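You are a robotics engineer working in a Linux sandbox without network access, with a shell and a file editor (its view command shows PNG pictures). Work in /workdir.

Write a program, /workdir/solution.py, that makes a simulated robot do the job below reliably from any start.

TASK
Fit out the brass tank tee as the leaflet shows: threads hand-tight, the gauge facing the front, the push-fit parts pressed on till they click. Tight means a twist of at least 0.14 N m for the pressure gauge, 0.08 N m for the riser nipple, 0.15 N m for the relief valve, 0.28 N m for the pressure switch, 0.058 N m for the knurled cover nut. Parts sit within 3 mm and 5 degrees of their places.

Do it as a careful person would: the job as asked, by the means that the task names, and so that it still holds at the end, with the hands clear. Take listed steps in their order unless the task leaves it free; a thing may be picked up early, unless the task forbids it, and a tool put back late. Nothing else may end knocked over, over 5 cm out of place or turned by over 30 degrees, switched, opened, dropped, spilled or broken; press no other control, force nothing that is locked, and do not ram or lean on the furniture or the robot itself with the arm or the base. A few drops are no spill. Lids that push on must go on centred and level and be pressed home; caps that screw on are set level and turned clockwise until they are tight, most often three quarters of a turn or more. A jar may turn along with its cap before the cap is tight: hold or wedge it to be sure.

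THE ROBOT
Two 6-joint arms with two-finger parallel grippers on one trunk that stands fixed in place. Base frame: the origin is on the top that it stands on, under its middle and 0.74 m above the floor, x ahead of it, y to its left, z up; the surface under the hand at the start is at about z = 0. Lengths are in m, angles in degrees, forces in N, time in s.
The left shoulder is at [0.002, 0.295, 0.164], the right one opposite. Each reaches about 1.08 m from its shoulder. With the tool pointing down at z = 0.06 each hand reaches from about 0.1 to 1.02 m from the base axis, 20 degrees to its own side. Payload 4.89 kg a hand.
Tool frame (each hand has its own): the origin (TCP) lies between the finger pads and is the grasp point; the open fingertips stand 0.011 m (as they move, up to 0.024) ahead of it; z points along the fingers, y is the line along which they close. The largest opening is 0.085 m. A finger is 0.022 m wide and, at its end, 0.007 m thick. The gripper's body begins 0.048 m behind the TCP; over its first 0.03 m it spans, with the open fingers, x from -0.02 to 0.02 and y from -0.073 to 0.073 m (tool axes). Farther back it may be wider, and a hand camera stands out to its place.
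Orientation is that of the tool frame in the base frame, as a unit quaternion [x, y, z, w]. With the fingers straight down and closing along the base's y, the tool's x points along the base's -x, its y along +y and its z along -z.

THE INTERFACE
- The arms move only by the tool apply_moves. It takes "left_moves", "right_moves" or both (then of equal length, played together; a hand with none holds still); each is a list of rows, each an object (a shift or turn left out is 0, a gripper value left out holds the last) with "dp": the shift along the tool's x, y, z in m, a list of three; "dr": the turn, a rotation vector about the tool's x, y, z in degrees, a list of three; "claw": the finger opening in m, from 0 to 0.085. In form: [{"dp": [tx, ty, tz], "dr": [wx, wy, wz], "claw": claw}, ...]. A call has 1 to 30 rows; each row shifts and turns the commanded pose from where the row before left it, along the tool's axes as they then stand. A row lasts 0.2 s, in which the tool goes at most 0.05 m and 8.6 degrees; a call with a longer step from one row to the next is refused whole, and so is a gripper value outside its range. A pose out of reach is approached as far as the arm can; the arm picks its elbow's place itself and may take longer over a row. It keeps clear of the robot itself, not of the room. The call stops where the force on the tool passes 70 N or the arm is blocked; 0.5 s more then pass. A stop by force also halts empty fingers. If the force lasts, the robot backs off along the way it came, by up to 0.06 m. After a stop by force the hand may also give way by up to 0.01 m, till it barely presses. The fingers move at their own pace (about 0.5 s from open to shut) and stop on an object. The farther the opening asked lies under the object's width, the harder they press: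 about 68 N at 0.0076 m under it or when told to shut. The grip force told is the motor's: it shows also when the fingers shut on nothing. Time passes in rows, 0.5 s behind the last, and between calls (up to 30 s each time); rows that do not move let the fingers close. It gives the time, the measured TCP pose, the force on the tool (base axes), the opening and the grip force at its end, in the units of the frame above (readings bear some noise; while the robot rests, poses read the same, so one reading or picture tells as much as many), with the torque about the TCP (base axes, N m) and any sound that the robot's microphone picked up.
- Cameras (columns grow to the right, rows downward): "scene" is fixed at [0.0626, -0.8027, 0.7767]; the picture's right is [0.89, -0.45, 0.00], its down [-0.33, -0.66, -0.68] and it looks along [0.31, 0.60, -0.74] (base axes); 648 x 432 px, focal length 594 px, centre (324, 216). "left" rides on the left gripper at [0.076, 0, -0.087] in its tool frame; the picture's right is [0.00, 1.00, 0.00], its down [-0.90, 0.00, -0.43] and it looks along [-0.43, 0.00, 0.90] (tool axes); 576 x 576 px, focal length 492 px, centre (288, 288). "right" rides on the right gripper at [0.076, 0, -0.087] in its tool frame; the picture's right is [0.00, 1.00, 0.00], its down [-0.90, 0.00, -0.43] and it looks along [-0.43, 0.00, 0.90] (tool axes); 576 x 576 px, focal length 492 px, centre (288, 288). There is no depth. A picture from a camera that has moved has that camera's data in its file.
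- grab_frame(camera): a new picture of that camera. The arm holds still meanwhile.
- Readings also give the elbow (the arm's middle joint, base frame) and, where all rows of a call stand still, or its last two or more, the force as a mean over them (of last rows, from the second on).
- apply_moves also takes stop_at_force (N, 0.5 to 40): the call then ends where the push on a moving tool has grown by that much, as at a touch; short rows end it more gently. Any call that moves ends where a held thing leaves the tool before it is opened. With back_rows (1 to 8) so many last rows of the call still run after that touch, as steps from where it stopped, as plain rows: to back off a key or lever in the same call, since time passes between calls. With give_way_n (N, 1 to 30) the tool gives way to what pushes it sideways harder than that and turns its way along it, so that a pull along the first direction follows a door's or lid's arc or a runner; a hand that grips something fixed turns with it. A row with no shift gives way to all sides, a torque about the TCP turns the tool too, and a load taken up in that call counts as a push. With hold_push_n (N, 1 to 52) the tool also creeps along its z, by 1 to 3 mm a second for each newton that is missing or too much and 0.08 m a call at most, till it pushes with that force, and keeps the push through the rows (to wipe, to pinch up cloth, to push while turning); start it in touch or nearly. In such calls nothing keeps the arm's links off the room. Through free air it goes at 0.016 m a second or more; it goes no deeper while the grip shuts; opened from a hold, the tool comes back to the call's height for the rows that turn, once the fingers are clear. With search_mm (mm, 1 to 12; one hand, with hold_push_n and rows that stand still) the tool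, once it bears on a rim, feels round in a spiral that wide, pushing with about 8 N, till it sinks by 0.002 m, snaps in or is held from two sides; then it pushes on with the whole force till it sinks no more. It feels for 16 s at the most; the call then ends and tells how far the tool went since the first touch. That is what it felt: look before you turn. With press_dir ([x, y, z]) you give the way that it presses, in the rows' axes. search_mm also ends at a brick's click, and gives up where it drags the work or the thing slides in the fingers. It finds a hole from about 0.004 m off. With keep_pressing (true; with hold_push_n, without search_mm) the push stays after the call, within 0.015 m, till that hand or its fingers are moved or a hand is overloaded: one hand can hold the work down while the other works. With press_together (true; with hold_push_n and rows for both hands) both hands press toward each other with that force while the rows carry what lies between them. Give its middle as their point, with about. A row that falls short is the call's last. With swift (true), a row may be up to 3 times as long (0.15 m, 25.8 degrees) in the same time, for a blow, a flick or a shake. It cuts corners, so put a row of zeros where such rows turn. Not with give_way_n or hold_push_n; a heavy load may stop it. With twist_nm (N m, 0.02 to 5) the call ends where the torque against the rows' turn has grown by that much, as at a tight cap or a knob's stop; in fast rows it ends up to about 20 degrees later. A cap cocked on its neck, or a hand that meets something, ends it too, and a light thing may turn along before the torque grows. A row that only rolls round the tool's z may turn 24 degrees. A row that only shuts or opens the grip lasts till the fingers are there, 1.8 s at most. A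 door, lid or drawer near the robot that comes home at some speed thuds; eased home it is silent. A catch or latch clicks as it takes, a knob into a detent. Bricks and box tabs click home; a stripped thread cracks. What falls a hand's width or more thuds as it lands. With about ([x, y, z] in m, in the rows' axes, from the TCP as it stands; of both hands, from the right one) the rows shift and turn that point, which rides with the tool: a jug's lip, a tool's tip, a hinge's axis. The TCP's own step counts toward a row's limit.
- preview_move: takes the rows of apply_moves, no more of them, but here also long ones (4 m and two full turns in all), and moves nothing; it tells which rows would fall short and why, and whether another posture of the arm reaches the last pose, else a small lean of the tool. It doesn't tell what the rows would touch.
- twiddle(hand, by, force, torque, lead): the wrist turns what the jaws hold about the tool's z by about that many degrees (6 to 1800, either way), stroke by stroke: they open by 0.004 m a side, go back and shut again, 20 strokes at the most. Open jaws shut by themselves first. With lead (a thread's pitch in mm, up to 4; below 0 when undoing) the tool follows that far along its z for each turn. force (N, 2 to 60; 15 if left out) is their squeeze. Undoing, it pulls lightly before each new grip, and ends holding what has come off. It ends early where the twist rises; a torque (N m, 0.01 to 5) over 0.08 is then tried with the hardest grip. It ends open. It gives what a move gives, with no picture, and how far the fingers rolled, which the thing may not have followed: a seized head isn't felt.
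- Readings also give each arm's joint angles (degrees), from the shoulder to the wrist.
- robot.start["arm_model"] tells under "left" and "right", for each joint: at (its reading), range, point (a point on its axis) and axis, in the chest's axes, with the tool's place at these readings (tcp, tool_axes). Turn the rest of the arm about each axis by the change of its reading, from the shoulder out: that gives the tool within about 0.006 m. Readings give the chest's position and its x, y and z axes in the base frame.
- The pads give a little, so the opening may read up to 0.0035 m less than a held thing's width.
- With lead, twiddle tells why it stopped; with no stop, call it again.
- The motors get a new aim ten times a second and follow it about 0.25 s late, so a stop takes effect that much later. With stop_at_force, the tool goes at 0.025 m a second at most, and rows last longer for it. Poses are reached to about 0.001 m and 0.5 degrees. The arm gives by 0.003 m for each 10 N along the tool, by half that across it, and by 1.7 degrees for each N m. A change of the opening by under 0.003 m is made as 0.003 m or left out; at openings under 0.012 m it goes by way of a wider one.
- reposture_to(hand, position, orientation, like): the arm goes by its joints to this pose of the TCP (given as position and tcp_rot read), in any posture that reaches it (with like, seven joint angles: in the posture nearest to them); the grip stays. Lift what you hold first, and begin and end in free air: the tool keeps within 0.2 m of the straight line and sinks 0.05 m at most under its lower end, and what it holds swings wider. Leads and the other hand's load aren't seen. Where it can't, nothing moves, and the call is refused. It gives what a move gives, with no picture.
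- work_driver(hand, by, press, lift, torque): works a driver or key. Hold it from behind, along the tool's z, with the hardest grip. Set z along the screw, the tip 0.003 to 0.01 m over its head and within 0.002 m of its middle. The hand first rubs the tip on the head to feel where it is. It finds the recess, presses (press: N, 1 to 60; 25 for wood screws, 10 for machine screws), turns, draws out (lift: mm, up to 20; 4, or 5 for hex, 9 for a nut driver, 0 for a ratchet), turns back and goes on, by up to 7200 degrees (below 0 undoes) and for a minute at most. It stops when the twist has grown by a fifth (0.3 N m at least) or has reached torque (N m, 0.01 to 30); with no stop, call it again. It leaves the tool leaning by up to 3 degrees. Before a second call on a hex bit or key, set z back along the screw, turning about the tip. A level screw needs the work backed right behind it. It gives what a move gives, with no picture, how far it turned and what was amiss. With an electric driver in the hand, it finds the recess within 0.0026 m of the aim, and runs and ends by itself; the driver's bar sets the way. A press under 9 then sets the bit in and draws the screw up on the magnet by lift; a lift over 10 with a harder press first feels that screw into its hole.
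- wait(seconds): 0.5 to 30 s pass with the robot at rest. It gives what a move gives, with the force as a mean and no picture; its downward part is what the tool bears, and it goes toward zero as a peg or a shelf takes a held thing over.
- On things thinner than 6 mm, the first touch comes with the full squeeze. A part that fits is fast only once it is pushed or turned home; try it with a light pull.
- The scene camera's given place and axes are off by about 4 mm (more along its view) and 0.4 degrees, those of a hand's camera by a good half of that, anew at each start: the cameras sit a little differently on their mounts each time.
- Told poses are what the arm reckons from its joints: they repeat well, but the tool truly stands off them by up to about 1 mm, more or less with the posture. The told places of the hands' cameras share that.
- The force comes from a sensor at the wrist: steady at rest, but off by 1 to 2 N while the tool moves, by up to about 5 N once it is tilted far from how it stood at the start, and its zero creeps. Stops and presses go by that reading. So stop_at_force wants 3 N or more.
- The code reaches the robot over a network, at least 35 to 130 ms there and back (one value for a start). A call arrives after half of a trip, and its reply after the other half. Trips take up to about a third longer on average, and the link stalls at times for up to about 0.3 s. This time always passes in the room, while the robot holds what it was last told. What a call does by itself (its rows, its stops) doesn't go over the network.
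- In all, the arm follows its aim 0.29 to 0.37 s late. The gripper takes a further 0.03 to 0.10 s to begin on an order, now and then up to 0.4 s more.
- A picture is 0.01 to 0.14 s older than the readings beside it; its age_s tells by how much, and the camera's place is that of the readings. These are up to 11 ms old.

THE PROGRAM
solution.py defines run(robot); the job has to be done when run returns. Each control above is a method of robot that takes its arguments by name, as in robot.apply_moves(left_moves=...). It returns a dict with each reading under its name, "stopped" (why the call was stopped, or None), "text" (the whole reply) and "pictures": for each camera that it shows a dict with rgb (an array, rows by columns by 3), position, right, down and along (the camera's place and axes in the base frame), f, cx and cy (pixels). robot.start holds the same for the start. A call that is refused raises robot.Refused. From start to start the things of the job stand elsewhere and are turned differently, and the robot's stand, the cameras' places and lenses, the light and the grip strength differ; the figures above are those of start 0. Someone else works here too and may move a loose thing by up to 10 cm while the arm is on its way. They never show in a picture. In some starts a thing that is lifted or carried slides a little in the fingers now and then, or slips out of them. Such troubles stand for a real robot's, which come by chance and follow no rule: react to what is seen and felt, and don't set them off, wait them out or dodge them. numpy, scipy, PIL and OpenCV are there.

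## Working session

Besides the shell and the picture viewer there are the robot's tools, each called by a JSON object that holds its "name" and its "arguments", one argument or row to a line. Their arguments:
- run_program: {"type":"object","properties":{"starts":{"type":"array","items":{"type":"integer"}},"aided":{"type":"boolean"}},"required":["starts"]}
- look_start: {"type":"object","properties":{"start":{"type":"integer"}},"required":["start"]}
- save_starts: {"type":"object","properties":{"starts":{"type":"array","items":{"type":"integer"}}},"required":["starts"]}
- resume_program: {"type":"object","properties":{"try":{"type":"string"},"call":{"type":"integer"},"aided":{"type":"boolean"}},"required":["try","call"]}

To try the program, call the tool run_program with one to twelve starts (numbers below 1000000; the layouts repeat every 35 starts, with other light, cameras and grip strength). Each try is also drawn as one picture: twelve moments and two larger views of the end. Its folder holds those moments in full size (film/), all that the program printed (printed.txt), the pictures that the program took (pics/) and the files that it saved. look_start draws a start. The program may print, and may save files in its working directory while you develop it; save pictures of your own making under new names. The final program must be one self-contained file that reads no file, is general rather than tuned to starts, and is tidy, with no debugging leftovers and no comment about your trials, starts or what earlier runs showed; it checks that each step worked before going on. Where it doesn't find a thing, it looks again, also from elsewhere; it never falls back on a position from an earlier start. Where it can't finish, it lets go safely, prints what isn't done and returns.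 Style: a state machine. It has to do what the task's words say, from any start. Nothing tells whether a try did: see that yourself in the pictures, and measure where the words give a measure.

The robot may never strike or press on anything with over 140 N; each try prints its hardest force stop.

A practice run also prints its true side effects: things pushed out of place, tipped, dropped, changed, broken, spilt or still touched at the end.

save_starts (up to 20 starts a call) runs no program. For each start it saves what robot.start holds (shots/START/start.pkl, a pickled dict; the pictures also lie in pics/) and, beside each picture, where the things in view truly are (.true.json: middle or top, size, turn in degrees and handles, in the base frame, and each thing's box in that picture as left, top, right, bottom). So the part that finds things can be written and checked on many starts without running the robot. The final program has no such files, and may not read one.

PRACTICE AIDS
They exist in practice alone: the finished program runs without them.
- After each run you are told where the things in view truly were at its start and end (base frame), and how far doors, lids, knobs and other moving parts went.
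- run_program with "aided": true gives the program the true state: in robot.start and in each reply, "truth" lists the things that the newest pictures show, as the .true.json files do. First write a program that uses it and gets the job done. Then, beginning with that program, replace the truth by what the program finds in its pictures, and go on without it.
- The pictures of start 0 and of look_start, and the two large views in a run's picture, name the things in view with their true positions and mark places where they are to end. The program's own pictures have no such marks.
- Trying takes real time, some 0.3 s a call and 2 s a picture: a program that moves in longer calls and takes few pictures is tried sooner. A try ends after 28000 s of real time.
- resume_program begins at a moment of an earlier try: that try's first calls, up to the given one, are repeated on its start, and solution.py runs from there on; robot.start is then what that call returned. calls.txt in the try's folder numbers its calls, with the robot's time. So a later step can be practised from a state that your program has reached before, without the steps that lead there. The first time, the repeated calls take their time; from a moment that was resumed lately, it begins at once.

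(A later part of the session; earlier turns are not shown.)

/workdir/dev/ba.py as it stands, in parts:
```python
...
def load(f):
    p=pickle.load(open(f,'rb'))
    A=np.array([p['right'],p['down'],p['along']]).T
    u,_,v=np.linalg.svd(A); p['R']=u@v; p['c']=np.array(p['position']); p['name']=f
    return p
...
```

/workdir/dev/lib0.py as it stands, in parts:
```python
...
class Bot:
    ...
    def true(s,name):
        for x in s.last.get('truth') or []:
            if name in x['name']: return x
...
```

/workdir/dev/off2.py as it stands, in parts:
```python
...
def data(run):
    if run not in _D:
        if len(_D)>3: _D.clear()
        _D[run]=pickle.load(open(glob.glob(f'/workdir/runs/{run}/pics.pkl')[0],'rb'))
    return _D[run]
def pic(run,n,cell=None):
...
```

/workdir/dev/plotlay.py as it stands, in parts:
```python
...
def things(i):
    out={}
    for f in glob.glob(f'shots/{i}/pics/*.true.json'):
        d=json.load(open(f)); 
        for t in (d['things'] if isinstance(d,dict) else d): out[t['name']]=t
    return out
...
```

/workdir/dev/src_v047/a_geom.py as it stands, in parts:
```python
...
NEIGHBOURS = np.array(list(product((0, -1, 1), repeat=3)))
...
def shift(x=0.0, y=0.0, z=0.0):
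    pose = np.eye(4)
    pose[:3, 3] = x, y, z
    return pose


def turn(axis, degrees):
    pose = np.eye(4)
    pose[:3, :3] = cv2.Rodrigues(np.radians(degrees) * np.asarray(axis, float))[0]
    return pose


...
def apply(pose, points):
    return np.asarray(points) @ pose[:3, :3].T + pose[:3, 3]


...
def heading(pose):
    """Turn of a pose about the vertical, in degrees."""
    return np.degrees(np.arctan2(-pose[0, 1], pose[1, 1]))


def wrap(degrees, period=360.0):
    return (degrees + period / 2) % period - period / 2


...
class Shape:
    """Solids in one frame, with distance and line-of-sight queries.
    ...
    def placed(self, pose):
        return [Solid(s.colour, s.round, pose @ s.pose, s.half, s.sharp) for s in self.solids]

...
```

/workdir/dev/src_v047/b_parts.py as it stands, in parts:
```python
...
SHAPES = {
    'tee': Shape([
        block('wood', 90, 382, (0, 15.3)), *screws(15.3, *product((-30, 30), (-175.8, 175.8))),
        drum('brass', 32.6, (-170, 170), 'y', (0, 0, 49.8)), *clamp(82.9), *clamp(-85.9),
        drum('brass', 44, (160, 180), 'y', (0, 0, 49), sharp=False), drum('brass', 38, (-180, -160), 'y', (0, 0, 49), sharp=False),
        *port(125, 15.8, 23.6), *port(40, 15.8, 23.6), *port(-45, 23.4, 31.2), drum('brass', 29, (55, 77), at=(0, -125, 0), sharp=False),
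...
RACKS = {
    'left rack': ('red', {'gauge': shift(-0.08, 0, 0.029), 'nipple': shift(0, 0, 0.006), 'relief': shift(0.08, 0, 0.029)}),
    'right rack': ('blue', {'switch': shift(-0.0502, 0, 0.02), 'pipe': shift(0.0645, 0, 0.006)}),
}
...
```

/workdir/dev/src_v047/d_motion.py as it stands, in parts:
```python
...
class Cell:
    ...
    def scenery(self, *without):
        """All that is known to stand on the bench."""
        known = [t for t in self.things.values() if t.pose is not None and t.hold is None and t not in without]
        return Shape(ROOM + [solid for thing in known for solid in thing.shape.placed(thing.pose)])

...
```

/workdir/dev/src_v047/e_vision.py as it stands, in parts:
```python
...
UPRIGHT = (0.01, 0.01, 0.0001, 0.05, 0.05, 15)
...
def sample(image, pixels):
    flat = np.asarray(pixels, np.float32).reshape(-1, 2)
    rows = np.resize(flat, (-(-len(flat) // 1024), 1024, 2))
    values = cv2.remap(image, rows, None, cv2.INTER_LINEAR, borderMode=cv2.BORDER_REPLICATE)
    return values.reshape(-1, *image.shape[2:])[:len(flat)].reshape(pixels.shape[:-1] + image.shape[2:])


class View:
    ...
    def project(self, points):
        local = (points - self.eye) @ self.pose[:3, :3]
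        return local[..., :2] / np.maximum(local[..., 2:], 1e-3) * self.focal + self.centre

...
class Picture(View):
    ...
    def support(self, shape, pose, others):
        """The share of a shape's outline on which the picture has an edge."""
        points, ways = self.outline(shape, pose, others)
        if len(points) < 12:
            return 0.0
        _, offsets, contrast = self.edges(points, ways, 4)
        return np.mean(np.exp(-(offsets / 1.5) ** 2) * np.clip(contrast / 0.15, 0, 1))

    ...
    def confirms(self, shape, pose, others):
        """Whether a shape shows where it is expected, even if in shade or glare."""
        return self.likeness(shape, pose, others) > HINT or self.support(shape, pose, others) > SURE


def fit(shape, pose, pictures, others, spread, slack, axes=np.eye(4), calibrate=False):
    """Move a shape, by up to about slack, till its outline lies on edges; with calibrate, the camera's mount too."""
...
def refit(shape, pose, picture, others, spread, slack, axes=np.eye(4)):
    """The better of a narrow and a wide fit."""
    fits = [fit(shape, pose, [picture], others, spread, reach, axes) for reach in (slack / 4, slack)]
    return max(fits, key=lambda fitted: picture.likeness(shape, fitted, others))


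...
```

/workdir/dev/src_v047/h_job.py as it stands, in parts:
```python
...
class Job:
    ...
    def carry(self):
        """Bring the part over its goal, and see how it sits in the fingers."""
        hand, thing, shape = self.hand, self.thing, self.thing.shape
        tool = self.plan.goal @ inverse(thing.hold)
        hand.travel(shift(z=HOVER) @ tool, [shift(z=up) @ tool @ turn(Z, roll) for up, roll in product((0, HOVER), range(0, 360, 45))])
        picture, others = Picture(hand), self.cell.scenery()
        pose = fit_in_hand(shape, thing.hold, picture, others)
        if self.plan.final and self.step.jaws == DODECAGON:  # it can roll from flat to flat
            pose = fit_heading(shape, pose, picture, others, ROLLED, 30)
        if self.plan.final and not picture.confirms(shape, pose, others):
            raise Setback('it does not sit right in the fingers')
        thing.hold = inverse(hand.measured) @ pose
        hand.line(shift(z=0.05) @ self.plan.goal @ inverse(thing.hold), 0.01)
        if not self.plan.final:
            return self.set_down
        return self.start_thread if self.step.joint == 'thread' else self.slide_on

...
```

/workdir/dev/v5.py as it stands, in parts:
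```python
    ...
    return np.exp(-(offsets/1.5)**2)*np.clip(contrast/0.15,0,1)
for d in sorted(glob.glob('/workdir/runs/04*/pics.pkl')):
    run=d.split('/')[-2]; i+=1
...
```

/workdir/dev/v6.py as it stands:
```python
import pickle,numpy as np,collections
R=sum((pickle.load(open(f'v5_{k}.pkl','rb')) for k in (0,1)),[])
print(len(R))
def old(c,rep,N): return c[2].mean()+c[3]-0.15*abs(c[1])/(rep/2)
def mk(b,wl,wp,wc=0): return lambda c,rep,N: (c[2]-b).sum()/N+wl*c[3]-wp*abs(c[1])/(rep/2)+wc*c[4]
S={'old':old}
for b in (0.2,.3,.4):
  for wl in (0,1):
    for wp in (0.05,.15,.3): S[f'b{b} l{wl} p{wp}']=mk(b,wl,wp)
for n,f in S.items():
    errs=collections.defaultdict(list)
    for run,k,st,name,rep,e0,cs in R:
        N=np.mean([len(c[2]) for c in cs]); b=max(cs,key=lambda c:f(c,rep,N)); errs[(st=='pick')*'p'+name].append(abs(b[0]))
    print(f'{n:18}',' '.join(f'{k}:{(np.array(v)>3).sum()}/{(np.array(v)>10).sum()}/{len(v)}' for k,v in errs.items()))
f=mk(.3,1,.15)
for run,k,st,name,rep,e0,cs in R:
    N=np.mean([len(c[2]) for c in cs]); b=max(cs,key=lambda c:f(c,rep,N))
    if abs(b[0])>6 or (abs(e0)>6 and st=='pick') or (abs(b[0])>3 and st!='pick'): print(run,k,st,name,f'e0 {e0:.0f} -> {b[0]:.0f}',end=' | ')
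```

```bash
cd /workdir/dev; python3 -c "
import pickle
for k in (0,1): print(pickle.load(open(f'v5_{k}.pkl','rb'))[-1][:2])"; sed -e "s#runs/04\*#runs/047_start3[78]*#; s#v5_{k}#v5_{k+2}#" v5.py > v5b.py; (timeout 560 python3 v5b.py 0 & timeout 560 python3 v5b.py 1; wait); sed -i 's/for k in (0,1)),\[\])/for k in (0,1,2,3)),[]); R=list({r[:2]:r for r in R}.values())/' v6.py; python3 v6.py
```

```text
('046_start362', 73)
('046_start359', 104)
324
old                gauge:0/0/32 prelief:0/0/72 relief:6/4/49 switch:0/0/29 cover:0/0/27 pvalve:4/2/72 valve:0/0/43
b0.2 l0 p0.05      gauge:0/0/32 prelief:2/2/72 relief:6/3/49 switch:0/0/29 cover:0/0/27 pvalve:3/0/72 valve:0/0/43
b0.2 l0 p0.15      gauge:0/0/32 prelief:2/2/72 relief:6/2/49 switch:0/0/29 cover:0/0/27 pvalve:2/0/72 valve:0/0/43
b0.2 l0 p0.3       gauge:0/0/32 prelief:4/4/72 relief:10/6/49 switch:0/0/29 cover:0/0/27 pvalve:1/0/72 valve:1/1/43
b0.2 l1 p0.05      gauge:0/0/32 prelief:1/1/72 relief:5/2/49 switch:0/0/29 cover:0/0/27 pvalve:3/1/72 valve:0/0/43
b0.2 l1 p0.15      gauge:0/0/32 prelief:2/2/72 relief:8/4/49 switch:0/0/29 cover:0/0/27 pvalve:3/1/72 valve:0/0/43
b0.2 l1 p0.3       gauge:0/0/32 prelief:2/2/72 relief:10/6/49 switch:0/0/29 cover:0/0/27 pvalve:3/1/72 valve:0/0/43
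b0.3 l0 p0.05      gauge:0/0/32 prelief:2/2/72 relief:6/2/49 switch:0/0/29 cover:0/0/27 pvalve:2/0/72 valve:0/0/43
b0.3 l0 p0.15      gauge:0/0/32 prelief:2/2/72 relief:7/3/49 switch:0/0/29 cover:0/0/27 pvalve:1/0/72 valve:0/0/43
b0.3 l0 p0.3       gauge:0/0/32 prelief:4/4/72 relief:10/6/49 switch:0/0/29 cover:0/0/27 pvalve:1/0/72 valve:1/1/43
b0.3 l1 p0.05      gauge:0/0/32 prelief:1/1/72 relief:5/3/49 switch:0/0/29 cover:0/0/27 pvalve:4/2/72 valve:0/0/43
b0.3 l1 p0.15      gauge:0/0/32 prelief:2/2/72 relief:8/4/49 switch:0/0/29 cover:0/0/27 pvalve:3/1/72 valve:0/0/43
b0.3 l1 p0.3       gauge:0/0/32 prelief:2/2/72 relief:10/6/49 switch:0/0/29 cover:0/0/27 pvalve:3/1/72 valve:0/0/43
b0.4 l0 p0.05      gauge:0/0/32 prelief:1/1/72 relief:6/1/49 switch:0/0/29 cover:0/0/27 pvalve:2/1/72 valve:0/0/43
b0.4 l0 p0.15      gauge:0/0/32 prelief:2/2/72 relief:7/3/49 switch:0/0/29 cover:0/0/27 pvalve:1/0/72 valve:0/0/43
b0.4 l0 p0.3       gauge:0/0/32 prelief:4/4/72 relief:10/6/49 switch:0/0/29 cover:0/0/27 pvalve:1/0/72 valve:1/1/43
b0.4 l1 p0.05      gauge:0/0/32 prelief:1/1/72 relief:5/3/49 switch:0/0/29 cover:0/0/27 pvalve:4/2/72 valve:0/0/43
b0.4 l1 p0.15      gauge:0/0/32 prelief:1/1/72 relief:8/4/49 switch:0/0/29 cover:0/0/27 pvalve:3/1/72 valve:0/0/43
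b0.4 l1 p0.3       gauge:0/0/32 prelief:2/2/72 relief:10/6/49 switch:0/0/29 cover:0/0/27 pvalve:3/1/72 valve:0/0/43
041_start65 63 pick valve e0 5 -> -13 | 044_start44 88 pick valve e0 1 -> -8 | 047_start375 33 check relief e0 -1 -> -5 | 047_start375 34 check relief e0 -0 -> 5 | 047_start375 35 pick relief e0 130 -> 1 | 047_start375 36 pick relief e0 129 -> -1 | 047_start375 39 check relief e0 120 -> 44 | 047_start375 40 pick relief e0 45 -> 0 | 047_start375 41 pick relief e0 43 -> 1 | 047_start375 43 check relief e0 61 -> 60 | 047_start375 48 check relief e0 -0 -> -5 | 047_start375 49 check relief e0 0 -> -5 | 047_start375 50 pick relief e0 116 -> -171 | 047_start375 51 pick relief e0 114 -> 141 | 047_start375 53 check relief e0 120 -> 112 | 047_start375 54 check relief e0 115 -> 115 | 047_start378 45 pick relief e0 52 -> -0 | 047_start378 46 pick relief e0 52 -> 0 | 047_start382 51 pick valve e0 0 -> -7 | 
```

```bash
cd /workdir/dev; python3 off2.py 300 4 047_start375 33 34 39 43 49 50 53 54; python3 - <<'E'
import pickle,numpy as np
R=sum((pickle.load(open(f'v5_{k}.pkl','rb')) for k in (2,3)),[])
for run,k,st,name,rep,e0,cs in R:
    if run=='047_start375' and k in (33,34,39,49,50,54):
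        cs=sorted(cs,key=lambda c:c[0]); print(k,st,' '.join(f'{c[0]:.0f}:{100*c[2].mean():.0f}/{len(c[2])}/{100*c[4]:.0f}' for c in cs[::2]))
E
```

```text
33 check -179:57/338/34 -170:57/338/35 -150:54/363/45 -131:50/420/52 -115:50/426/63 -93:50/435/40 -72:53/441/54 -48:54/440/71 -33:57/436/67 -5:61/427/48 5:62/420/43 29:57/365/52 50:58/337/59 69:56/341/59 88:59/342/43 110:60/318/61 129:60/318/69 148:58/340/70 169:58/341/31
34 check -170:60/340/21 -153:58/355/31 -133:55/390/43 -113:53/417/56 -91:52/434/30 -73:57/439/35 -51:56/446/58 -32:51/435/61 -5:60/420/38 5:60/417/41 29:53/373/53 55:59/338/55 73:58/344/44 94:61/342/37 112:61/328/54 130:61/321/58 152:60/340/43 166:59/346/31 178:60/344/24
39 check -168:55/343/46 -150:56/344/50 -124:59/327/44 -109:58/322/64 -88:56/341/32 -66:55/346/51 -61:57/343/49 -38:53/347/50 -19:53/372/55 -0:64/417/38 20:49/423/64 44:56/433/69 58:51/446/67 80:49/436/34 97:51/432/41 120:54/420/55 138:46/418/70 161:54/356/58 180:57/337/33
49 check -170:61/337/18 -153:60/352/32 -128:52/419/46 -115:56/417/53 -95:53/427/26 -72:61/436/35 -49:57/445/56 -29:55/433/61 -5:60/422/37 5:59/417/36 29:56/374/53 54:60/337/51 71:60/342/44 91:63/342/29 116:65/324/49 130:64/322/52 150:63/339/63 168:63/348/25 178:61/342/19
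50 pick -172:59/434/42 -154:54/364/54 -133:56/339/58 -117:58/341/65 -93:59/340/47 -74:60/317/49 -64:60/315/55 -41:60/338/54 -25:60/345/57 -1:62/339/43 15:55/345/48 43:50/408/47 54:51/420/57 76:49/434/42 96:52/437/40 116:53/446/58 138:54/437/51 157:55/432/61 172:56/425/46
54 check -176:54/429/41 -155:54/380/56 -133:57/348/46 -114:60/352/57 -94:60/350/35 -70:63/330/40 -65:62/322/69 -45:63/336/64 -29:61/349/65 -7:63/352/50 14:61/350/48 35:57/382/63 52:57/421/54 73:54/438/47 95:54/445/38 115:56/458/59 134:52/452/55 152:52/446/53 173:53/433/46
```

View /workdir/viz/m.png

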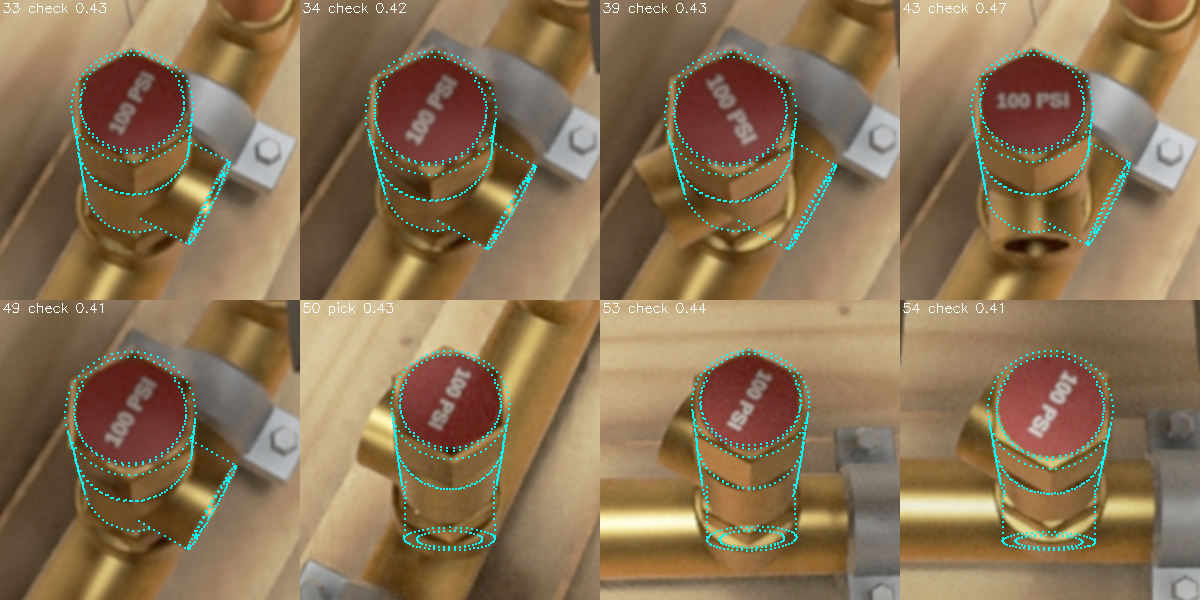

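```bash
cd /workdir/dev; cat > v7.py <<'E'
from off2 import *
k=int(sys.argv[1]); i=0
LABEL=np.array([[(x,y,0) for y in np.arange(-0.0105,0.0106,0.0003)] for x in np.arange(-0.0054,0.0055,0.0003)])
def patch(P,pose): return sample(P.image[...,1],P.project(apply(pose@shift(z=.0755),LABEL)))
ims=[]
for d in sorted(glob.glob('/workdir/runs/04[4-7]*/pics.pkl')):
    run=d.split('/')[-2]; i+=1
    if i%2!=k: continue
    try: D=data(run)
    except Exception as e: continue
    known=None; row=[]
    for n,p in enumerate(D['pics']):
        if not p['state']: continue
        st,name=p['state']
        if name=='relief' and name in p['known'] and st in('check','inspect','pick','set_down'):
            cell,P=pic(run,n); t=cell.things[name]; O=cell.scenery(t)
            if t.hold is not None or t.pose[2,2]<.99 or p['known'][name]['tilt']>3: continue
            pose=refit(t.shape,t.pose,P,O,UPRIGHT,.006); true=p['known'][name]['yaw']+90
            if not P.confirms(t.shape,pose,O): continue
            if known is None:
                e=wrap(heading(t.pose)-true); row.append(f'[rack {e:.1f} fit {wrap(heading(pose)-true):.1f}]')
                known=patch(P,pose@turn(Z,heading(t.pose)-heading(pose)))[6:-6,5:-5]; ims.append(known); continue
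            t0=time.time(); sc=np.array([cv2.matchTemplate(patch(P,pose@turn(Z,y)),known,cv2.TM_CCOEFF_NORMED).max() for y in range(360)]); b=sc.argmax()
            row.append(f'{st[0]}{wrap(heading(pose)+b-true):.1f}({100*sc[b]:.0f}/{100*np.roll(sc,-b)[30:330].max():.0f})')
    print(run[4:],*row,flush=True)
cv2.imwrite(f'/workdir/viz/lab{k}.png',cv2.resize(np.hstack(ims[:12]).astype(np.uint8),None,fx=2,fy=2))
E
(timeout 560 python3 v7.py 0 & timeout 560 python3 v7.py 1; wait)
```

```text
start350 [rack 0.0 fit 0.2] p1.1(93/77) c-0.0(96/84)
start351 [rack 0.1 fit 0.2] p0.1(82/73) c-179.8(82/81)
start356 [rack -0.2 fit 0.2] p0.3(93/83) c-0.0(98/89)
start357 [rack 0.3 fit 0.5] p1.2(84/69) c-0.3(85/78)
start358
start350
start44 [rack 0.1 fit 0.0] p0.2(87/73) c-0.5(86/82)
start350 [rack 0.0 fit -0.1] p0.0(95/78) c-0.3(98/83)
start358 [rack -0.2 fit -0.4] p-0.6(96/82) c-0.2(99/83)
start360 [rack -0.1 fit -0.1] p-0.8(89/74) c-0.2(97/83)
start357 [rack 0.3 fit 0.6] p0.2(83/69) i1.2(85/73) p0.5(81/77) p0.3(84/69) c-0.3(85/74)
start362 [rack 0.0 fit 0.3] p-0.0(85/71) c-179.4(81/79)
start357 [rack 0.3 fit 0.7] p0.2(83/69) p0.3(81/78) p0.2(84/71) c-0.4(86/75)
start365 [rack -0.5 fit -0.3] p-0.5(89/71) c-179.8(86/83) c-179.3(89/75)
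start359 [rack 0.0 fit -0.1] p0.2(86/76) c-179.2(85/84)
start368 [rack 0.1 fit 0.5] p0.3(95/85) c-0.1(99/91) c-0.1(99/91)
start361 [rack 0.1 fit -0.2] p-0.2(85/65) c-0.2(82/73)
start363 [rack -0.1 fit 0.2] p-0.0(75/58) c-0.5(71/71)
start371 [rack 0.0 fit -0.5] p0.6(84/74) c0.3(83/82) c-178.6(86/76) i-179.5(82/73)
start374 [rack 0.0 fit 0.2] p0.0(92/76) c-0.4(99/86) c-0.2(97/84)
start366 [rack 0.1 fit 0.4] p0.1(91/77) c0.5(97/85) c-0.1(98/85) i0.1(98/87) i-0.2(97/86)
start369 [rack -0.1 fit 0.1] p0.2(93/77) c-0.7(98/83) c-0.7(98/85)
start373 [rack -0.1 fit 0.7] p-0.0(76/67) c-0.9(78/73) c-0.4(81/72)
start378 [rack 46.4 fit 51.8] p46.1(97/83) c46.7(98/89) c47.3(98/88) p46.1(98/90) p46.4(93/81) c47.3(99/84) c46.6(97/83)
start382 [rack 0.1 fit -0.1] p0.1(94/74) c-0.7(97/80) c0.3(97/80)
start375 [rack 0.1 fit -0.2] p0.0(86/76) c-178.8(87/80) c-179.1(92/71) p-0.3(87/83) p-179.0(83/77) c0.2(95/71) c1.0(97/66) p0.6(90/80) p0.2(82/78) c-1.3(88/82) c-0.6(87/82) p0.5(96/71) p179.9(85/73) c-179.1(88/80) c-179.5(91/72) p-179.8(88/79) p-0.5(85/78) c-0.3(98/61) c0.1(95/70) p-0.8(98/64) p-0.5(86/72) c-180.0(88/77) c-179.6(86/81)
start381 [rack -0.0 fit -0.1] p-0.3(96/78) c0.1(99/81) c0.0(99/81)
```

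```bash
cd /workdir/dev; cat > v7.py <<'E'
from off2 import *
k=int(sys.argv[1]); i=0
DISC=np.array([(x,y,0) for x,y in product(np.linspace(-0.0095,0.0095,39),repeat=2) if np.hypot(x,y)<0.0096])
def axis(P,pose):
    blue=sample(P.image[...,2],P.project(apply(pose@shift(z=.0755),DISC)))
    lo,hi=np.percentile(blue,(60,96)); w=np.clip((blue-lo)/(hi-lo)-.25,0,.75)
    ev,V=np.linalg.eigh(np.cov(DISC[:,:2].T,aweights=w)); 
    return wrap(np.degrees(np.arctan2(V[1,0],V[0,0])),180),np.sqrt(ev[1]/ev[0]),hi/lo
for d in sorted(glob.glob('/workdir/runs/04[0-7]*/pics.pkl')):
    run=d.split('/')[-2]; i+=1
    if i%2!=k: continue
    try: D=data(run)
    except Exception as e: continue
    row=[]
    for n,p in enumerate(D['pics']):
        if not p['state']: continue
        st,name=p['state']
        if name=='relief' and name in p['known'] and st in('check','inspect','pick','set_down'):
            cell,P=pic(run,n); t=cell.things[name]; O=cell.scenery(t)
            if t.hold is not None or t.pose[2,2]<.99 or p['known'][name]['tilt']>3: continue
            pose=refit(t.shape,t.pose,P,O,UPRIGHT,.006); true=p['known'][name]['yaw']+90
            if not P.confirms(t.shape,pose,O): continue
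            a,r,c=axis(P,pose)
            row.append(f'{st[0]}{wrap(heading(pose)+a-true,180):.1f}({r:.1f})')
    if row: print(run[9:],*row,flush=True)
E
(timeout 560 python3 v7.py 0 & timeout 560 python3 v7.py 1; wait)
```

```text
38 p0.7(5.0) p0.5(5.1) c0.2(5.1)
62 p0.3(4.9) p0.4(4.9) c0.4(4.9)
75 p0.6(5.3) p0.6(4.9) c0.7(5.1)
214 p0.6(5.1) p0.7(4.9) c-0.1(5.1)
44 p-1.1(3.8) p1.6(5.4) c1.7(5.2)
63 p0.7(4.9) p0.7(5.1) c1.1(4.9)
65 p0.7(5.1) p0.5(5.1) c0.1(5.1)
73 p1.0(5.1) p0.7(5.2) c1.0(5.1)
90 p0.6(5.1) p0.3(5.2) c0.8(5.0)
350 p0.9(5.2) p1.8(5.2) c0.8(5.0)
351 p-0.7(4.2) p0.9(5.4) c0.9(4.7)
356 p0.6(5.0) p1.4(4.9) c1.1(4.9)
357 p0.0(4.6) p1.1(5.3) c1.3(5.2)
350 p0.4(5.1) p0.6(4.9) c0.2(5.1)
44 p-0.2(4.4) p1.0(5.3) c0.5(5.2)
358 p0.4(5.0) p0.5(5.0) c0.8(5.1)
360 p1.0(5.1) p1.0(5.1) c1.2(5.1)
357 p-0.3(4.5) p1.1(5.1) i1.2(5.2) p1.3(5.2) p1.2(5.2) c0.9(5.1)
362 p-0.5(4.6) p0.7(5.4) c3.5(3.0)
365 p-0.6(4.5) p0.4(5.4) c0.4(5.1) c0.6(4.9)
357 p-0.4(4.4) p0.9(5.3) p0.4(5.3) p0.3(5.2) c0.8(5.1)
368 p1.4(4.8) p2.1(4.9) c0.8(4.9) c1.1(5.1)
359 p-0.0(4.2) p1.2(5.2) c1.0(5.1)
361 p-0.5(4.4) p1.0(5.3) c1.5(5.2)
371 p-0.4(4.3) p1.1(5.2) c1.1(5.2) c1.3(5.1) i1.0(5.0)
363 p0.3(2.7) p0.8(5.4) c0.6(5.1)
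374 p0.7(5.2) p1.1(5.0) c0.1(5.1) c0.5(5.2)
366 p0.9(5.1) p0.2(3.4) c0.4(5.2) c0.7(4.9) i0.8(5.1) i0.5(4.9)
369 p0.6(5.3) p0.8(4.5) c-0.0(5.1) c0.6(5.1)
378 p1.0(5.1) p0.6(5.1) c1.1(5.0) c1.4(5.2) p1.3(5.0) p1.3(5.1) c1.3(5.1) c1.1(5.2)
373 p-1.1(3.8) p1.4(5.2) c1.0(5.2) c0.7(5.1)
382 p0.6(5.0) p0.4(4.9) c0.0(5.2) c0.1(5.1)
375 p-0.0(4.3) p1.3(5.2) c1.1(5.0) c1.2(4.9) p0.2(5.2) p0.5(5.1) c0.9(5.1) c1.1(5.0) p0.8(5.1) p1.0(5.1) c-0.0(5.0) c0.5(5.3) p0.8(5.1) p0.9(5.2) c1.6(5.0) c1.3(4.9) p0.8(5.1) p0.5(5.2) c-0.1(4.7) c-0.0(5.0) p0.2(4.8) p0.2(5.1) c0.5(4.9) c1.2(5.1)
381 p0.8(5.1) p0.7(5.1) c0.8(5.1) c0.7(5.1)
```

```bash
cd /workdir/dev; python3 - <<'E'
import pickle,numpy as np
R=sum((pickle.load(open(f'v5_{k}.pkl','rb')) for k in (0,1,2,3)),[]); R=list({r[:2]:r for r in R}.values())
F={'old':lambda c:c[2].mean()+c[3],'sup':lambda c:c[2].mean(),'ev.3':lambda c:(c[2]-.3).sum()/400,'ev.4':lambda c:(c[2]-.4).sum()/400,'col':lambda c:c[4]}
for n,f in F.items():
  for S in ('pick','check'):
    m=[]
    for run,k,st,name,rep,e0,cs in R:
        if name!='relief' or (st=='pick')!=(S=='pick'): continue
        a=min(cs,key=lambda c:abs(c[0])); b=max(cs,key=lambda c:abs(c[0])); m.append(f(a)-f(b))
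    print(n,S,len(m),np.percentile(m,(0,5,10,25,50,75)).round(2))
E
```

```text
old pick 72 [0.05 0.11 0.12 0.15 0.19 0.22]
old check 49 [-0.02  0.03  0.06  0.09  0.12  0.18]
sup pick 72 [0.02 0.05 0.06 0.08 0.09 0.11]
sup check 49 [-0.04 -0.    0.02  0.04  0.06  0.08]
ev.3 pick 72 [-0.    0.13  0.13  0.15  0.19  0.26]
ev.3 check 49 [0.02 0.05 0.08 0.12 0.16 0.16]
ev.4 pick 72 [0.02 0.11 0.11 0.13 0.16 0.22]
ev.4 check 49 [-0.    0.06  0.06  0.1   0.13  0.14]
col pick 72 [-0.08 -0.05  0.    0.03  0.08  0.11]
col check 49 [-0.19 -0.08 -0.04  0.04  0.08  0.13]
```

```bash
cd /workdir; head -30 runs/047_start378/log.txt | cut -c1-170; grep -n "located\|SETBACK" runs/047_start378/log.txt | sed -n 10,30p | cut -c1-200; ls runs/047_start378; python3 -c "
import json,glob
for f in sorted(glob.glob('/workdir/shots/28/pics/*scene*.true.json'))[:1]:
    d=json.load(open(f)); d=d if isinstance(d,list) else d.get('things',d)
    for t in d: print(t.get('name'),t.get('centre'),t.get('yaw'))
"
```

```text
look_around gauge None t=0 real=0 
    see tee 2 ['0.47 [ 271 -108]'] 2.6s
    see tee 3 ['0.47 [266 -99]', '0.16 [ 266 -117]'] 9.3s
  located tee 3 [265.9 -99.1   0. ] y0.0 up[-0. -0.  1.] 
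    see leaflet 0 ['0.40 [643   1]'] 1.6s
    see leaflet 4 ['0.37 [625  17]', '0.32 [638  19]', '0.28 [626   1]'] 4.7s
    see leaflet 5 ['0.39 [610  15]', '0.37 [609   3]', '0.36 [624  16]'] 6.8s
    see leaflet 6 ['0.42 [590  12]', '0.39 [594  13]', '0.37 [606  14]'] 6.1s
    see leaflet 2 ['0.34 [575   5]'] 2.8s
    see leaflet 7 ['0.66 [564  10]', '0.60 [564   0]', '0.58 [579  12]'] 3.6s
  located leaflet 7 [563.8  10.1   0. ] y2.9 up[-0. -0.  1.] true [0.569, 0.012, 0.133] y3 t0 z0.0
    see rack 2 ['0.59 [301 183]'] 0.3s
    see rack 8 ['0.63 [303 190]'] 6.2s
  located left rack 8 [302.6 190.1  -0. ] y-0.0 up[ 0. -0.  1.] 
    see rack 2 ['0.65 [ 301 -402]'] 0.5s
    see rack 9 ['0.58 [ 296 -388]', '0.20 [ 302 -392]'] 9.2s
  located right rack 9 [ 296.1 -388.5    0. ] y-0.2 up[-0. -0.  1.] 
  calibrated left [-2.1 -2.  -3.7] [ 0.42 -0.27  0.02] [ 265.8 -100.6   -0. ] y-0.1 up[-0. -0.  1.]
  calibrated right [ 0.7 -1.6  4.5] [-0.07  0.02  0.06] [265.8 -99.8   0. ] y0.1 up[-0. -0.  1.]
    see cover 21 ['0.25 [ 543 -216]', '0.21 [ 574 -213]', '0.16 [ 544 -161]'] 2.3s
    see cover 23 ['0.84 [   2 -280]', '0.30 [  89 -787]', '0.20 [ 125 -791]'] 0.8s
    see cover 24 ['0.78 [   2 -280]', '0.19 [  33 -326]'] 3.6s
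  located cover 24 [   2.2 -279.9   -0. ] y76.1 up[-0.  0.  1.] true [0.002, -0.28, 0.026] y-104 t0 z0.0
    see valve 19 ['0.70 [318 240]', '0.21 [328 289]'] 1.5s
    see valve 25 ['0.74 [319 241]', '0.71 [319 241]'] 9.8s
  located valve 25 [319.2 240.7  16.9] y79.7 up[-0.31  0.95  0.  ] true [0.334, 0.28, 0.019] y79 t90 z-0.011
    see cap 19 ['0.59 [383 287]'] 0.1s
    see cap 26 ['0.57 [383 287]'] 2.0s
  located cap 26 [383.2 287.    0. ] y-16.0 up[-0.  0.  1.] true [0.383, 0.288, 0.016] y100 t0 z0.0
    see nut 0 ['0.21 [622 232]'] 0.4s
45:  located gauge 31 [216.9 189.5  29. ] y-0.2 up[ 0. -0.  1.] true [0.217, 0.19, 0.067] y0 t0 z0.029
84:SETBACK pick it has moved w0.0312 true [0.296, 0.19, 0.057] y0 t0 z0.006
134:SETBACK pick the relief is no longer where it was w0.0428 true [0.373, 0.19, 0.067] y0 t0 z0.029
139:  located relief 44 [376.1 189.1  29. ] y46.4 up[-0. -0.  1.] true [0.373, 0.19, 0.067] y0 t0 z0.029
172:SETBACK check it faces the wrong way w0.0432 true [0.265, -0.143, 0.109] y-61 t0 z0.072
353:SETBACK check it faces the wrong way w0.0528 true [0.258, -0.224, 0.124] y-5 t0 z0.083
368:SETBACK check it faces the wrong way w0.0524 true [0.258, -0.224, 0.124] y-5 t0 z0.083
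383:SETBACK check it faces the wrong way w0.0524 true [0.258, -0.224, 0.124] y-5 t0 z0.083
398:SETBACK check it faces the wrong way w0.0524 true [0.258, -0.224, 0.124] y-5 t0 z0.083
calls.txt
film
film.png
log.txt
pics
pics.pkl
printed.txt
solution.py
switch cover [0.002, -0.28, 0.026] 166.0
pressure gauge [0.217, 0.19, 0.067] -90.0
relief valve [0.373, 0.19, 0.067] -90.0
riser nipple [0.296, 0.19, 0.057] -90.0
push-fit ball valve [0.334, 0.28, 0.019] -11.0
blue pipe stub [0.361, -0.39, 0.061] -90.0
push-fit end cap [0.383, 0.288, 0.016] 10.0
leaflet [0.569, 0.012, 0.133] -87.0
```

```bash
cd /workdir/dev; cat > v8.py <<'E'
from off2 import *
k=int(sys.argv[1]); i=0
import re
loaded = {name: Shape(SHAPES[name].solids + [solid for part, slot in slots.items() for solid in SHAPES[part].placed(slot)], colour) for name, (colour, slots) in RACKS.items()}
for d in sorted(glob.glob('/workdir/runs/04[67]*/pics.pkl')):
    run=d.split('/')[-2]; i+=1
    if i%2!=k: continue
    try: D=data(run)
    except Exception as e: continue
    log=open(d.replace('pics.pkl','log.txt')).read(); row=[]
    first=next(n for n,p in enumerate(D['pics']) if p['state'] and p['state'][0]!='look_around')
    for name,key in (('left rack','nipple'),('right rack','pipe')):
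        n=int(re.search(f'located {name} (\\d+)',log)[1]); cell,_=pic(run,first); _,P=pic(run,n,cell)
        t=cell.things[name]; O=cell.scenery(t,*map(cell.things.get,RACKS[name][1])); S=loaded[name]
        true=next(p['known'][key]['centre'] for p in D['pics'] if key in p['known'])
        err=lambda p:((p@RACKS[name][1][key])[:2,3]-true[:2])*1000
        t0=time.time(); fits=[fit(S,s,[P],O,UPRIGHT,.004) for s in [shift(*st*0.005)@t.pose for st in NEIGHBOURS[::3]]]
        b=max(fits,key=lambda p:P.support(S,p,O))
        row.append(f'{err(t.pose).round(1)} s{P.support(S,t.pose,O):.2f} -> {err(b).round(1)} s{P.support(S,b,O):.2f} {time.time()-t0:.0f}s')
    print(run[9:],*row,flush=True)
E
(timeout 560 python3 v8.py 0 & timeout 560 python3 v8.py 1; wait); python3 off2.py 500 1 047_start378 8:left_rack:f
```

```text
357 [ 1.4 -0.1] s0.74 -> [ 1.4 -0.1] s0.75 2s [ 0.8 -0.2] s0.74 -> [ 0.8 -0.2] s0.74 2s
350 [-0.7 -0.3] s0.76 -> [-0.7 -0.3] s0.76 2s [-1.2 -0.3] s0.75 -> [-1.2 -0.3] s0.75 2s
359 [ 0.4 -1. ] s0.76 -> [ 0.4 -1. ] s0.76 2s [0.  0.1] s0.72 -> [0. 0.] s0.72 2s
358 [-0.4 -0.2] s0.79 -> [-0.4 -0.2] s0.80 2s [-1.1 -0.7] s0.73 -> [-1.1 -0.7] s0.73 2s
361 [ 0.6 -0.2] s0.76 -> [ 0.5 -0.2] s0.77 2s [-0.2 -0.3] s0.83 -> [-0.2 -0.3] s0.83 2s
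360 [1.2 0. ] s0.72 -> [1.1 0. ] s0.72 2s [ 0.7 -1.1] s0.73 -> [ 0.7 -1.1] s0.73 2s
363 [1.6 0.3] s0.77 -> [1.6 0.3] s0.77 2s [0.3 0.3] s0.78 -> [0.3 0.3] s0.78 2s
362 [ 0.2 -0.5] s0.82 -> [ 0.2 -0.5] s0.82 2s [-0.1  0.3] s0.82 -> [-0.1  0.3] s0.82 2s
366 [0.5 0.7] s0.80 -> [0.5 0.7] s0.80 2s [ 0.1 -0.1] s0.74 -> [ 0.1 -0.1] s0.74 2s
365 [-0.4  0.3] s0.81 -> [-0.4  0.3] s0.81 2s [-0.3  0.7] s0.74 -> [-0.4  0.7] s0.74 2s
369 [0.1 0. ] s0.76 -> [0.1 0. ] s0.76 2s [-0.6  0.1] s0.77 -> [-0.6  0.1] s0.77 2s
368 [-0.  -0.2] s0.77 -> [-0.  -0.2] s0.77 2s [-0.7  0.2] s0.71 -> [-0.6  0.2] s0.71 2s
373 [ 0.8 -1.4] s0.84 -> [ 0.8 -1.4] s0.84 2s [-0.  -1.2] s0.81 -> [-0.  -1.2] s0.82 2s
371 [0.2 0.4] s0.84 -> [0.2 0.4] s0.83 2s [0.  0.6] s0.79 -> [0.  0.6] s0.79 2s
375 [0.4 0.3] s0.83 -> [0.4 0.3] s0.83 2s [-0.5 -0.7] s0.81 -> [-0.5 -0.7] s0.81 2s
374 [ 0.2 -0.1] s0.78 -> [ 0.2 -0.2] s0.78 2s [-0.5 -1.4] s0.77 -> [-0.5 -1.4] s0.77 2s
381 [ 0.3 -0.9] s0.79 -> [ 0.3 -0.9] s0.79 2s [ 0.4 -1.2] s0.84 -> [ 0.4 -1.2] s0.84 2s
378 [ 7.3 -0.5] s0.53 -> [ 0.4 -0.5] s0.80 2s [-0.5  0.5] s0.78 -> [-0.5  0.5] s0.78 2s
382 [ 0.2 -0.3] s0.74 -> [ 0.2 -0.3] s0.74 2s [-0.8 -1. ] s0.78 -> [-0.8 -1. ] s0.78 2s
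```

View /workdir/viz/m.png

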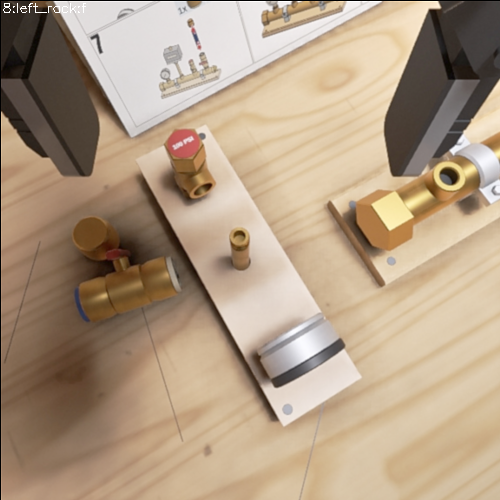

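```bash
cd /workdir/dev; python3 - <<'E'
from off2 import *
D=data('047_start366'); last=None
for n,p in enumerate(D['pics']):
    k=p['known'].get('leaflet')
    if k and (k['centre'],k['yaw'])!=last: last=(k['centre'],k['yaw']); print(n,p['reply']['t'],p['state'],p['hand'],last)
E
cd ..; grep -v "^    see" runs/047_start366/log.txt | awk '/^find switch/{f=1} f' | grep -v "^    fit" | head -90 | cut -c1-150 | sed -E 's/ +/ /g'
```

```text
2 19.5 ('look_around', 'gauge') right ([0.595, -0.264, 0.133], -88.0)
86 1118.7 ('find', 'switch') right ([0.617, -0.263, 0.133], -87.0)
find switch right t=583 real=758 
choose_grip switch None t=583 real=758 
 plan True grip [ 0. 0. 51.5] y-90.0 up[ 0. 0. -1.] goal [ 316.6 -109.7 164. ] y-180.0 up[-0. 0. 1.]
pick switch right t=583 real=758 
carry switch right t=602 real=780 lag-0.2 h-67.0 w0.0461
 . r {} p[0.3395, -0.3617, 0.2028] r14.9 F[0.4, 0.6, -0.5] M0.0 w0.0 the held thing left the tool; the comman ['heard: thud']
SETBACK carry the switch slipped out of the fingers w0.0 true [0.409, -0.312, 0.027] y-17 t104 z-0.013
recover switch right t=605 real=783 
find switch right t=606 real=784 
 located switch 53 [ 383.2 -302.2 34.3] y155.4 up[ 0.92 -0.03 -0.39] true [0.419, -0.318, 0.019] y-25 t113 z-0.024
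find gauge None t=754 real=1002 
inspect gauge None t=754 real=1002 
 heading 54 s0.77 [316.5 -24.8 72. ] y0.4 up[-0. 0. 1.] true [0.317, -0.025, 0.11] y0 t0 z0.072
find relief None t=769 real=1017 
inspect relief None t=769 real=1017 
 heading 55 s0.62 [ 316.7 -195.1 72. ] y-0.1 up[-0. -0. 1.] true [0.313, -0.195, 0.109] y0 t0 z0.072
find switch None t=774 real=1024 
choose_grip switch None t=774 real=1024 
 plan False grip [ 4. -0. 40.] y180.0 up[-1. 0. -0.] goal [ 640.2 -582.5 34.4] y35.4 up[ 0.92 -0.03 -0.39]
pick switch right t=774 real=1025 
carry switch right t=795 real=1044 lag119.1 h78.5 w0.0760
 inhand 58 L0.40 s0.45 [ 0.5 -0.2 -1. ] [-0. 0. 0.] [ 640.4 -582.7 105.7] y35.3 up[ 0.92 -0.03 -0.39] true [0.608, -0.606, 0.088] y-145 t113 z0.
set_down switch right t=814 real=1072 lag-0.1 h50.6 w0.0760
 . r {'stop_at_force': 4} p[0.6092, -0.6047, 0.0255] r104.4 F[0.4, 0.0, -3.2] M0.08 w0.076 the force on the tool changed by as much 
find switch right t=822 real=1082 
choose_grip switch None t=822 real=1082 
 plan False grip [11.3 -0. 46.5] y180.0 up[-0.87 0. -0.5 ] goal [ 616.9 -599.6 0. ] y-120.0 up[0. 0. 1.]
pick switch right t=822 real=1082 
 . r {} p[0.6032, -0.6149, 0.102] r89.8 F[0.7, 0.0, -2.5] M0.12 w0.0248 the held thing left the tool; the comman ['heard: thud']
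SETBACK pick the switch slipped out of the fingers w0.0248 true [0.61, -0.625, 0.028] y-79 t127 z-0.033
recover switch right t=840 real=1101 
find switch right t=844 real=1104 
 located switch 75 [ 643.3 -619.3 49.8] y-78.3 up[ 0.01 -0.79 -0.61] true [0.61, -0.625, 0.028] y-79 t127 z-0.033
choose_grip switch None t=1002 real=1321 
 plan False grip [ -0. -25. 40.] y-90.0 up[ 1. 0. -0.] goal [ 566.9 -664.6 4.8] y-0.0 up[ 0. -0.48 0.88]
pick switch right t=1002 real=1323 
carry switch right t=1030 real=1345 lag101.0 h120.3 w0.0461
 inhand 78 L0.44 s0.60 [ 0.9 0.6 -1.2] [0.1 0.8 0.2] [ 567.5 -664.5 76.1] y0.3 up[-0. -0.46 0.89] true [0.567, -0.646, 0.115] y0 t26 z0.057
set_down switch right t=1041 real=1357 lag-0.2 h50.4 w0.0461
 . r {'stop_at_force': 4} p[0.5664, -0.6671, 0.0515] r19.9 F[0.5, -0.7, -3.8] M0.08 w0.0461 the force on the tool changed by as much 
find switch right t=1049 real=1365 
choose_grip switch None t=1049 real=1365 
 plan False grip [-0. -6.2 49.9] y-90.0 up[ 0.34 0. -0.94] goal [ 566.9 -599.6 0. ] y90.0 up[0. 0. 1.]
pick switch right t=1049 real=1366 
carry switch right t=1070 real=1384 lag90.0 h83.0 w0.0461
 inhand 82 L0.48 s0.60 [-1.3 -0. 0.4] [ 0. -0. 0.] [ 567.9 -600. 69.5] y89.9 up[-0. -0. 1.] true [0.568, -0.6, 0.112] y90 t0 z0.068
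set_down switch right t=1076 real=1394 lag-0.2 h50.3 w0.0461
 . r {'stop_at_force': 4} p[0.5716, -0.5999, 0.0524] r-27.7 F[0.4, 0.9, -2.3] M0.04 w0.0461 the force on the tool changed by as much 
find switch right t=1085 real=1403 
choose_grip switch None t=1085 real=1403 
 plan True grip [ 0. 0. 51.5] y-90.0 up[ 0. 0. -1.] goal [ 316.6 -109.7 164. ] y-180.0 up[-0. 0. 1.]
pick switch right t=1085 real=1403 
carry switch right t=1102 real=1422 lag90.1 h-87.6 w0.0461
 . r {} p[0.4929, -0.2487, 0.2446] r-7.3 F[0.0, 0.5, -0.5] M-0.01 w0.0 the held thing left the tool; the comman ['heard: thud']
SETBACK carry the switch slipped out of the fingers w0.0 true [0.371, -0.308, 0.036] y-101 t109 z-0.019
recover switch right t=1109 real=1432 
find switch right t=1110 real=1433 
 located switch 91 [ 408.4 -315.3 50.1] y-100.3 up[ 0.01 -0.93 -0.36] true [0.369, -0.307, 0.035] y-101 t110 z-0.02
choose_grip switch None t=1186 real=1557 
 plan False grip [ -0. -25. 40.] y-90.0 up[ 1. 0. -0.] goal [625.8 172.6 50.1] y-160.3 up[ 0.01 -0.93 -0.36]
pick switch left t=1186 real=1558 
carry switch left t=1239 real=1597 lag58.9 h74.8 w0.0461
 inhand 94 L0.38 s0.58 [-0.6 0. 2.6] [ 0. 1.5 -0. ] [626.3 171.6 116.9] y-160.2 up[ 0.01 -0.94 -0.34] true [0.613, 0.211, 0.103] y-160 t110 z0
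set_down switch left t=1266 real=1628 lag0.1 h50.0 w0.0461
 . l {'stop_at_force': 4} p[0.6115, 0.219, 0.0607] r-72.5 F[-0.6, -0.6, -1.8] M0.11 w0.0461 the force on the tool changed by as much 
SETBACK set_down the switch is no longer where it was w0.0643 true [0.609, 0.228, 0.028] y-162 t127 z-0.033
recover switch left t=1274 real=1637 
find switch left t=1279 real=1640 
 located switch 100 [620. 196.8 52.9] y-161.2 up[ 0.01 -0.79 -0.61] true [0.609, 0.228, 0.028] y-162 t127 z-0.033
choose_grip switch None t=1332 real=1724 
 plan False grip [ -0. -25. 40.] y-90.0 up[ 1. 0. -0.] goal [524. 313.3 4.7] y150.0 up[ 0. -0.48 0.88]
pick switch left t=1332 real=1726 
carry switch left t=1368 real=1752 lag48.1 h123.9 w0.0461
 inhand 103 L0.42 s0.52 [-0.1 -0.3 0.6] [-0. -0. -0.] [523.9 312.5 73.9] y150.0 up[-0. -0.48 0.88] true [0.515, 0.297, 0.113] y150 t29 z0.054
set_down switch left t=1376 real=1762 lag-0.1 h50.3 w0.0461
 . l {'stop_at_force': 4} p[0.525, 0.3159, 0.053] r20.7 F[-1.0, 0.9, -2.1] M0.2 w0.0461 the force on the tool changed by as much 
find switch left t=1384 real=1769 
choose_grip switch None t=1384 real=1769 
 plan False grip [-0. -6.2 49.9] y-90.0 up[ 0.34 0. -0.94] goal [516.5 300.4 -0.1] y90.0 up[0. 0. 1.]
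pick switch left t=1384 real=1770 
SETBACK pick the fingers did not get it w0.0509 true [0.512, 0.298, 0.044] y150 t29 z-0.016
recover switch left t=1400 real=1783 
find switch left t=1404 real=1785 
 located switch 109 [523.9 315.4 6. ] y-30.5 up[-0. 0.5 0.86] true [0.512, 0.296, 0.044] y149 t30 z-0.016
choose_grip switch None t=1427 real=1825 
 plan False grip [ 0. 6.2 49.9] y-90.0 up[-0.34 0. -0.94] goal [566.5 300.4 -0.1] y180.0 up[0. 0. 1.]
pick switch left t=1427 real=1826 
SETBACK pick the fingers did not get it w0.0512 true [0.516, 0.295, 0.045] y148 t27 z-0.016
recover switch left t=1453 real=1844 
find switch left t=1456 real=1846 
```

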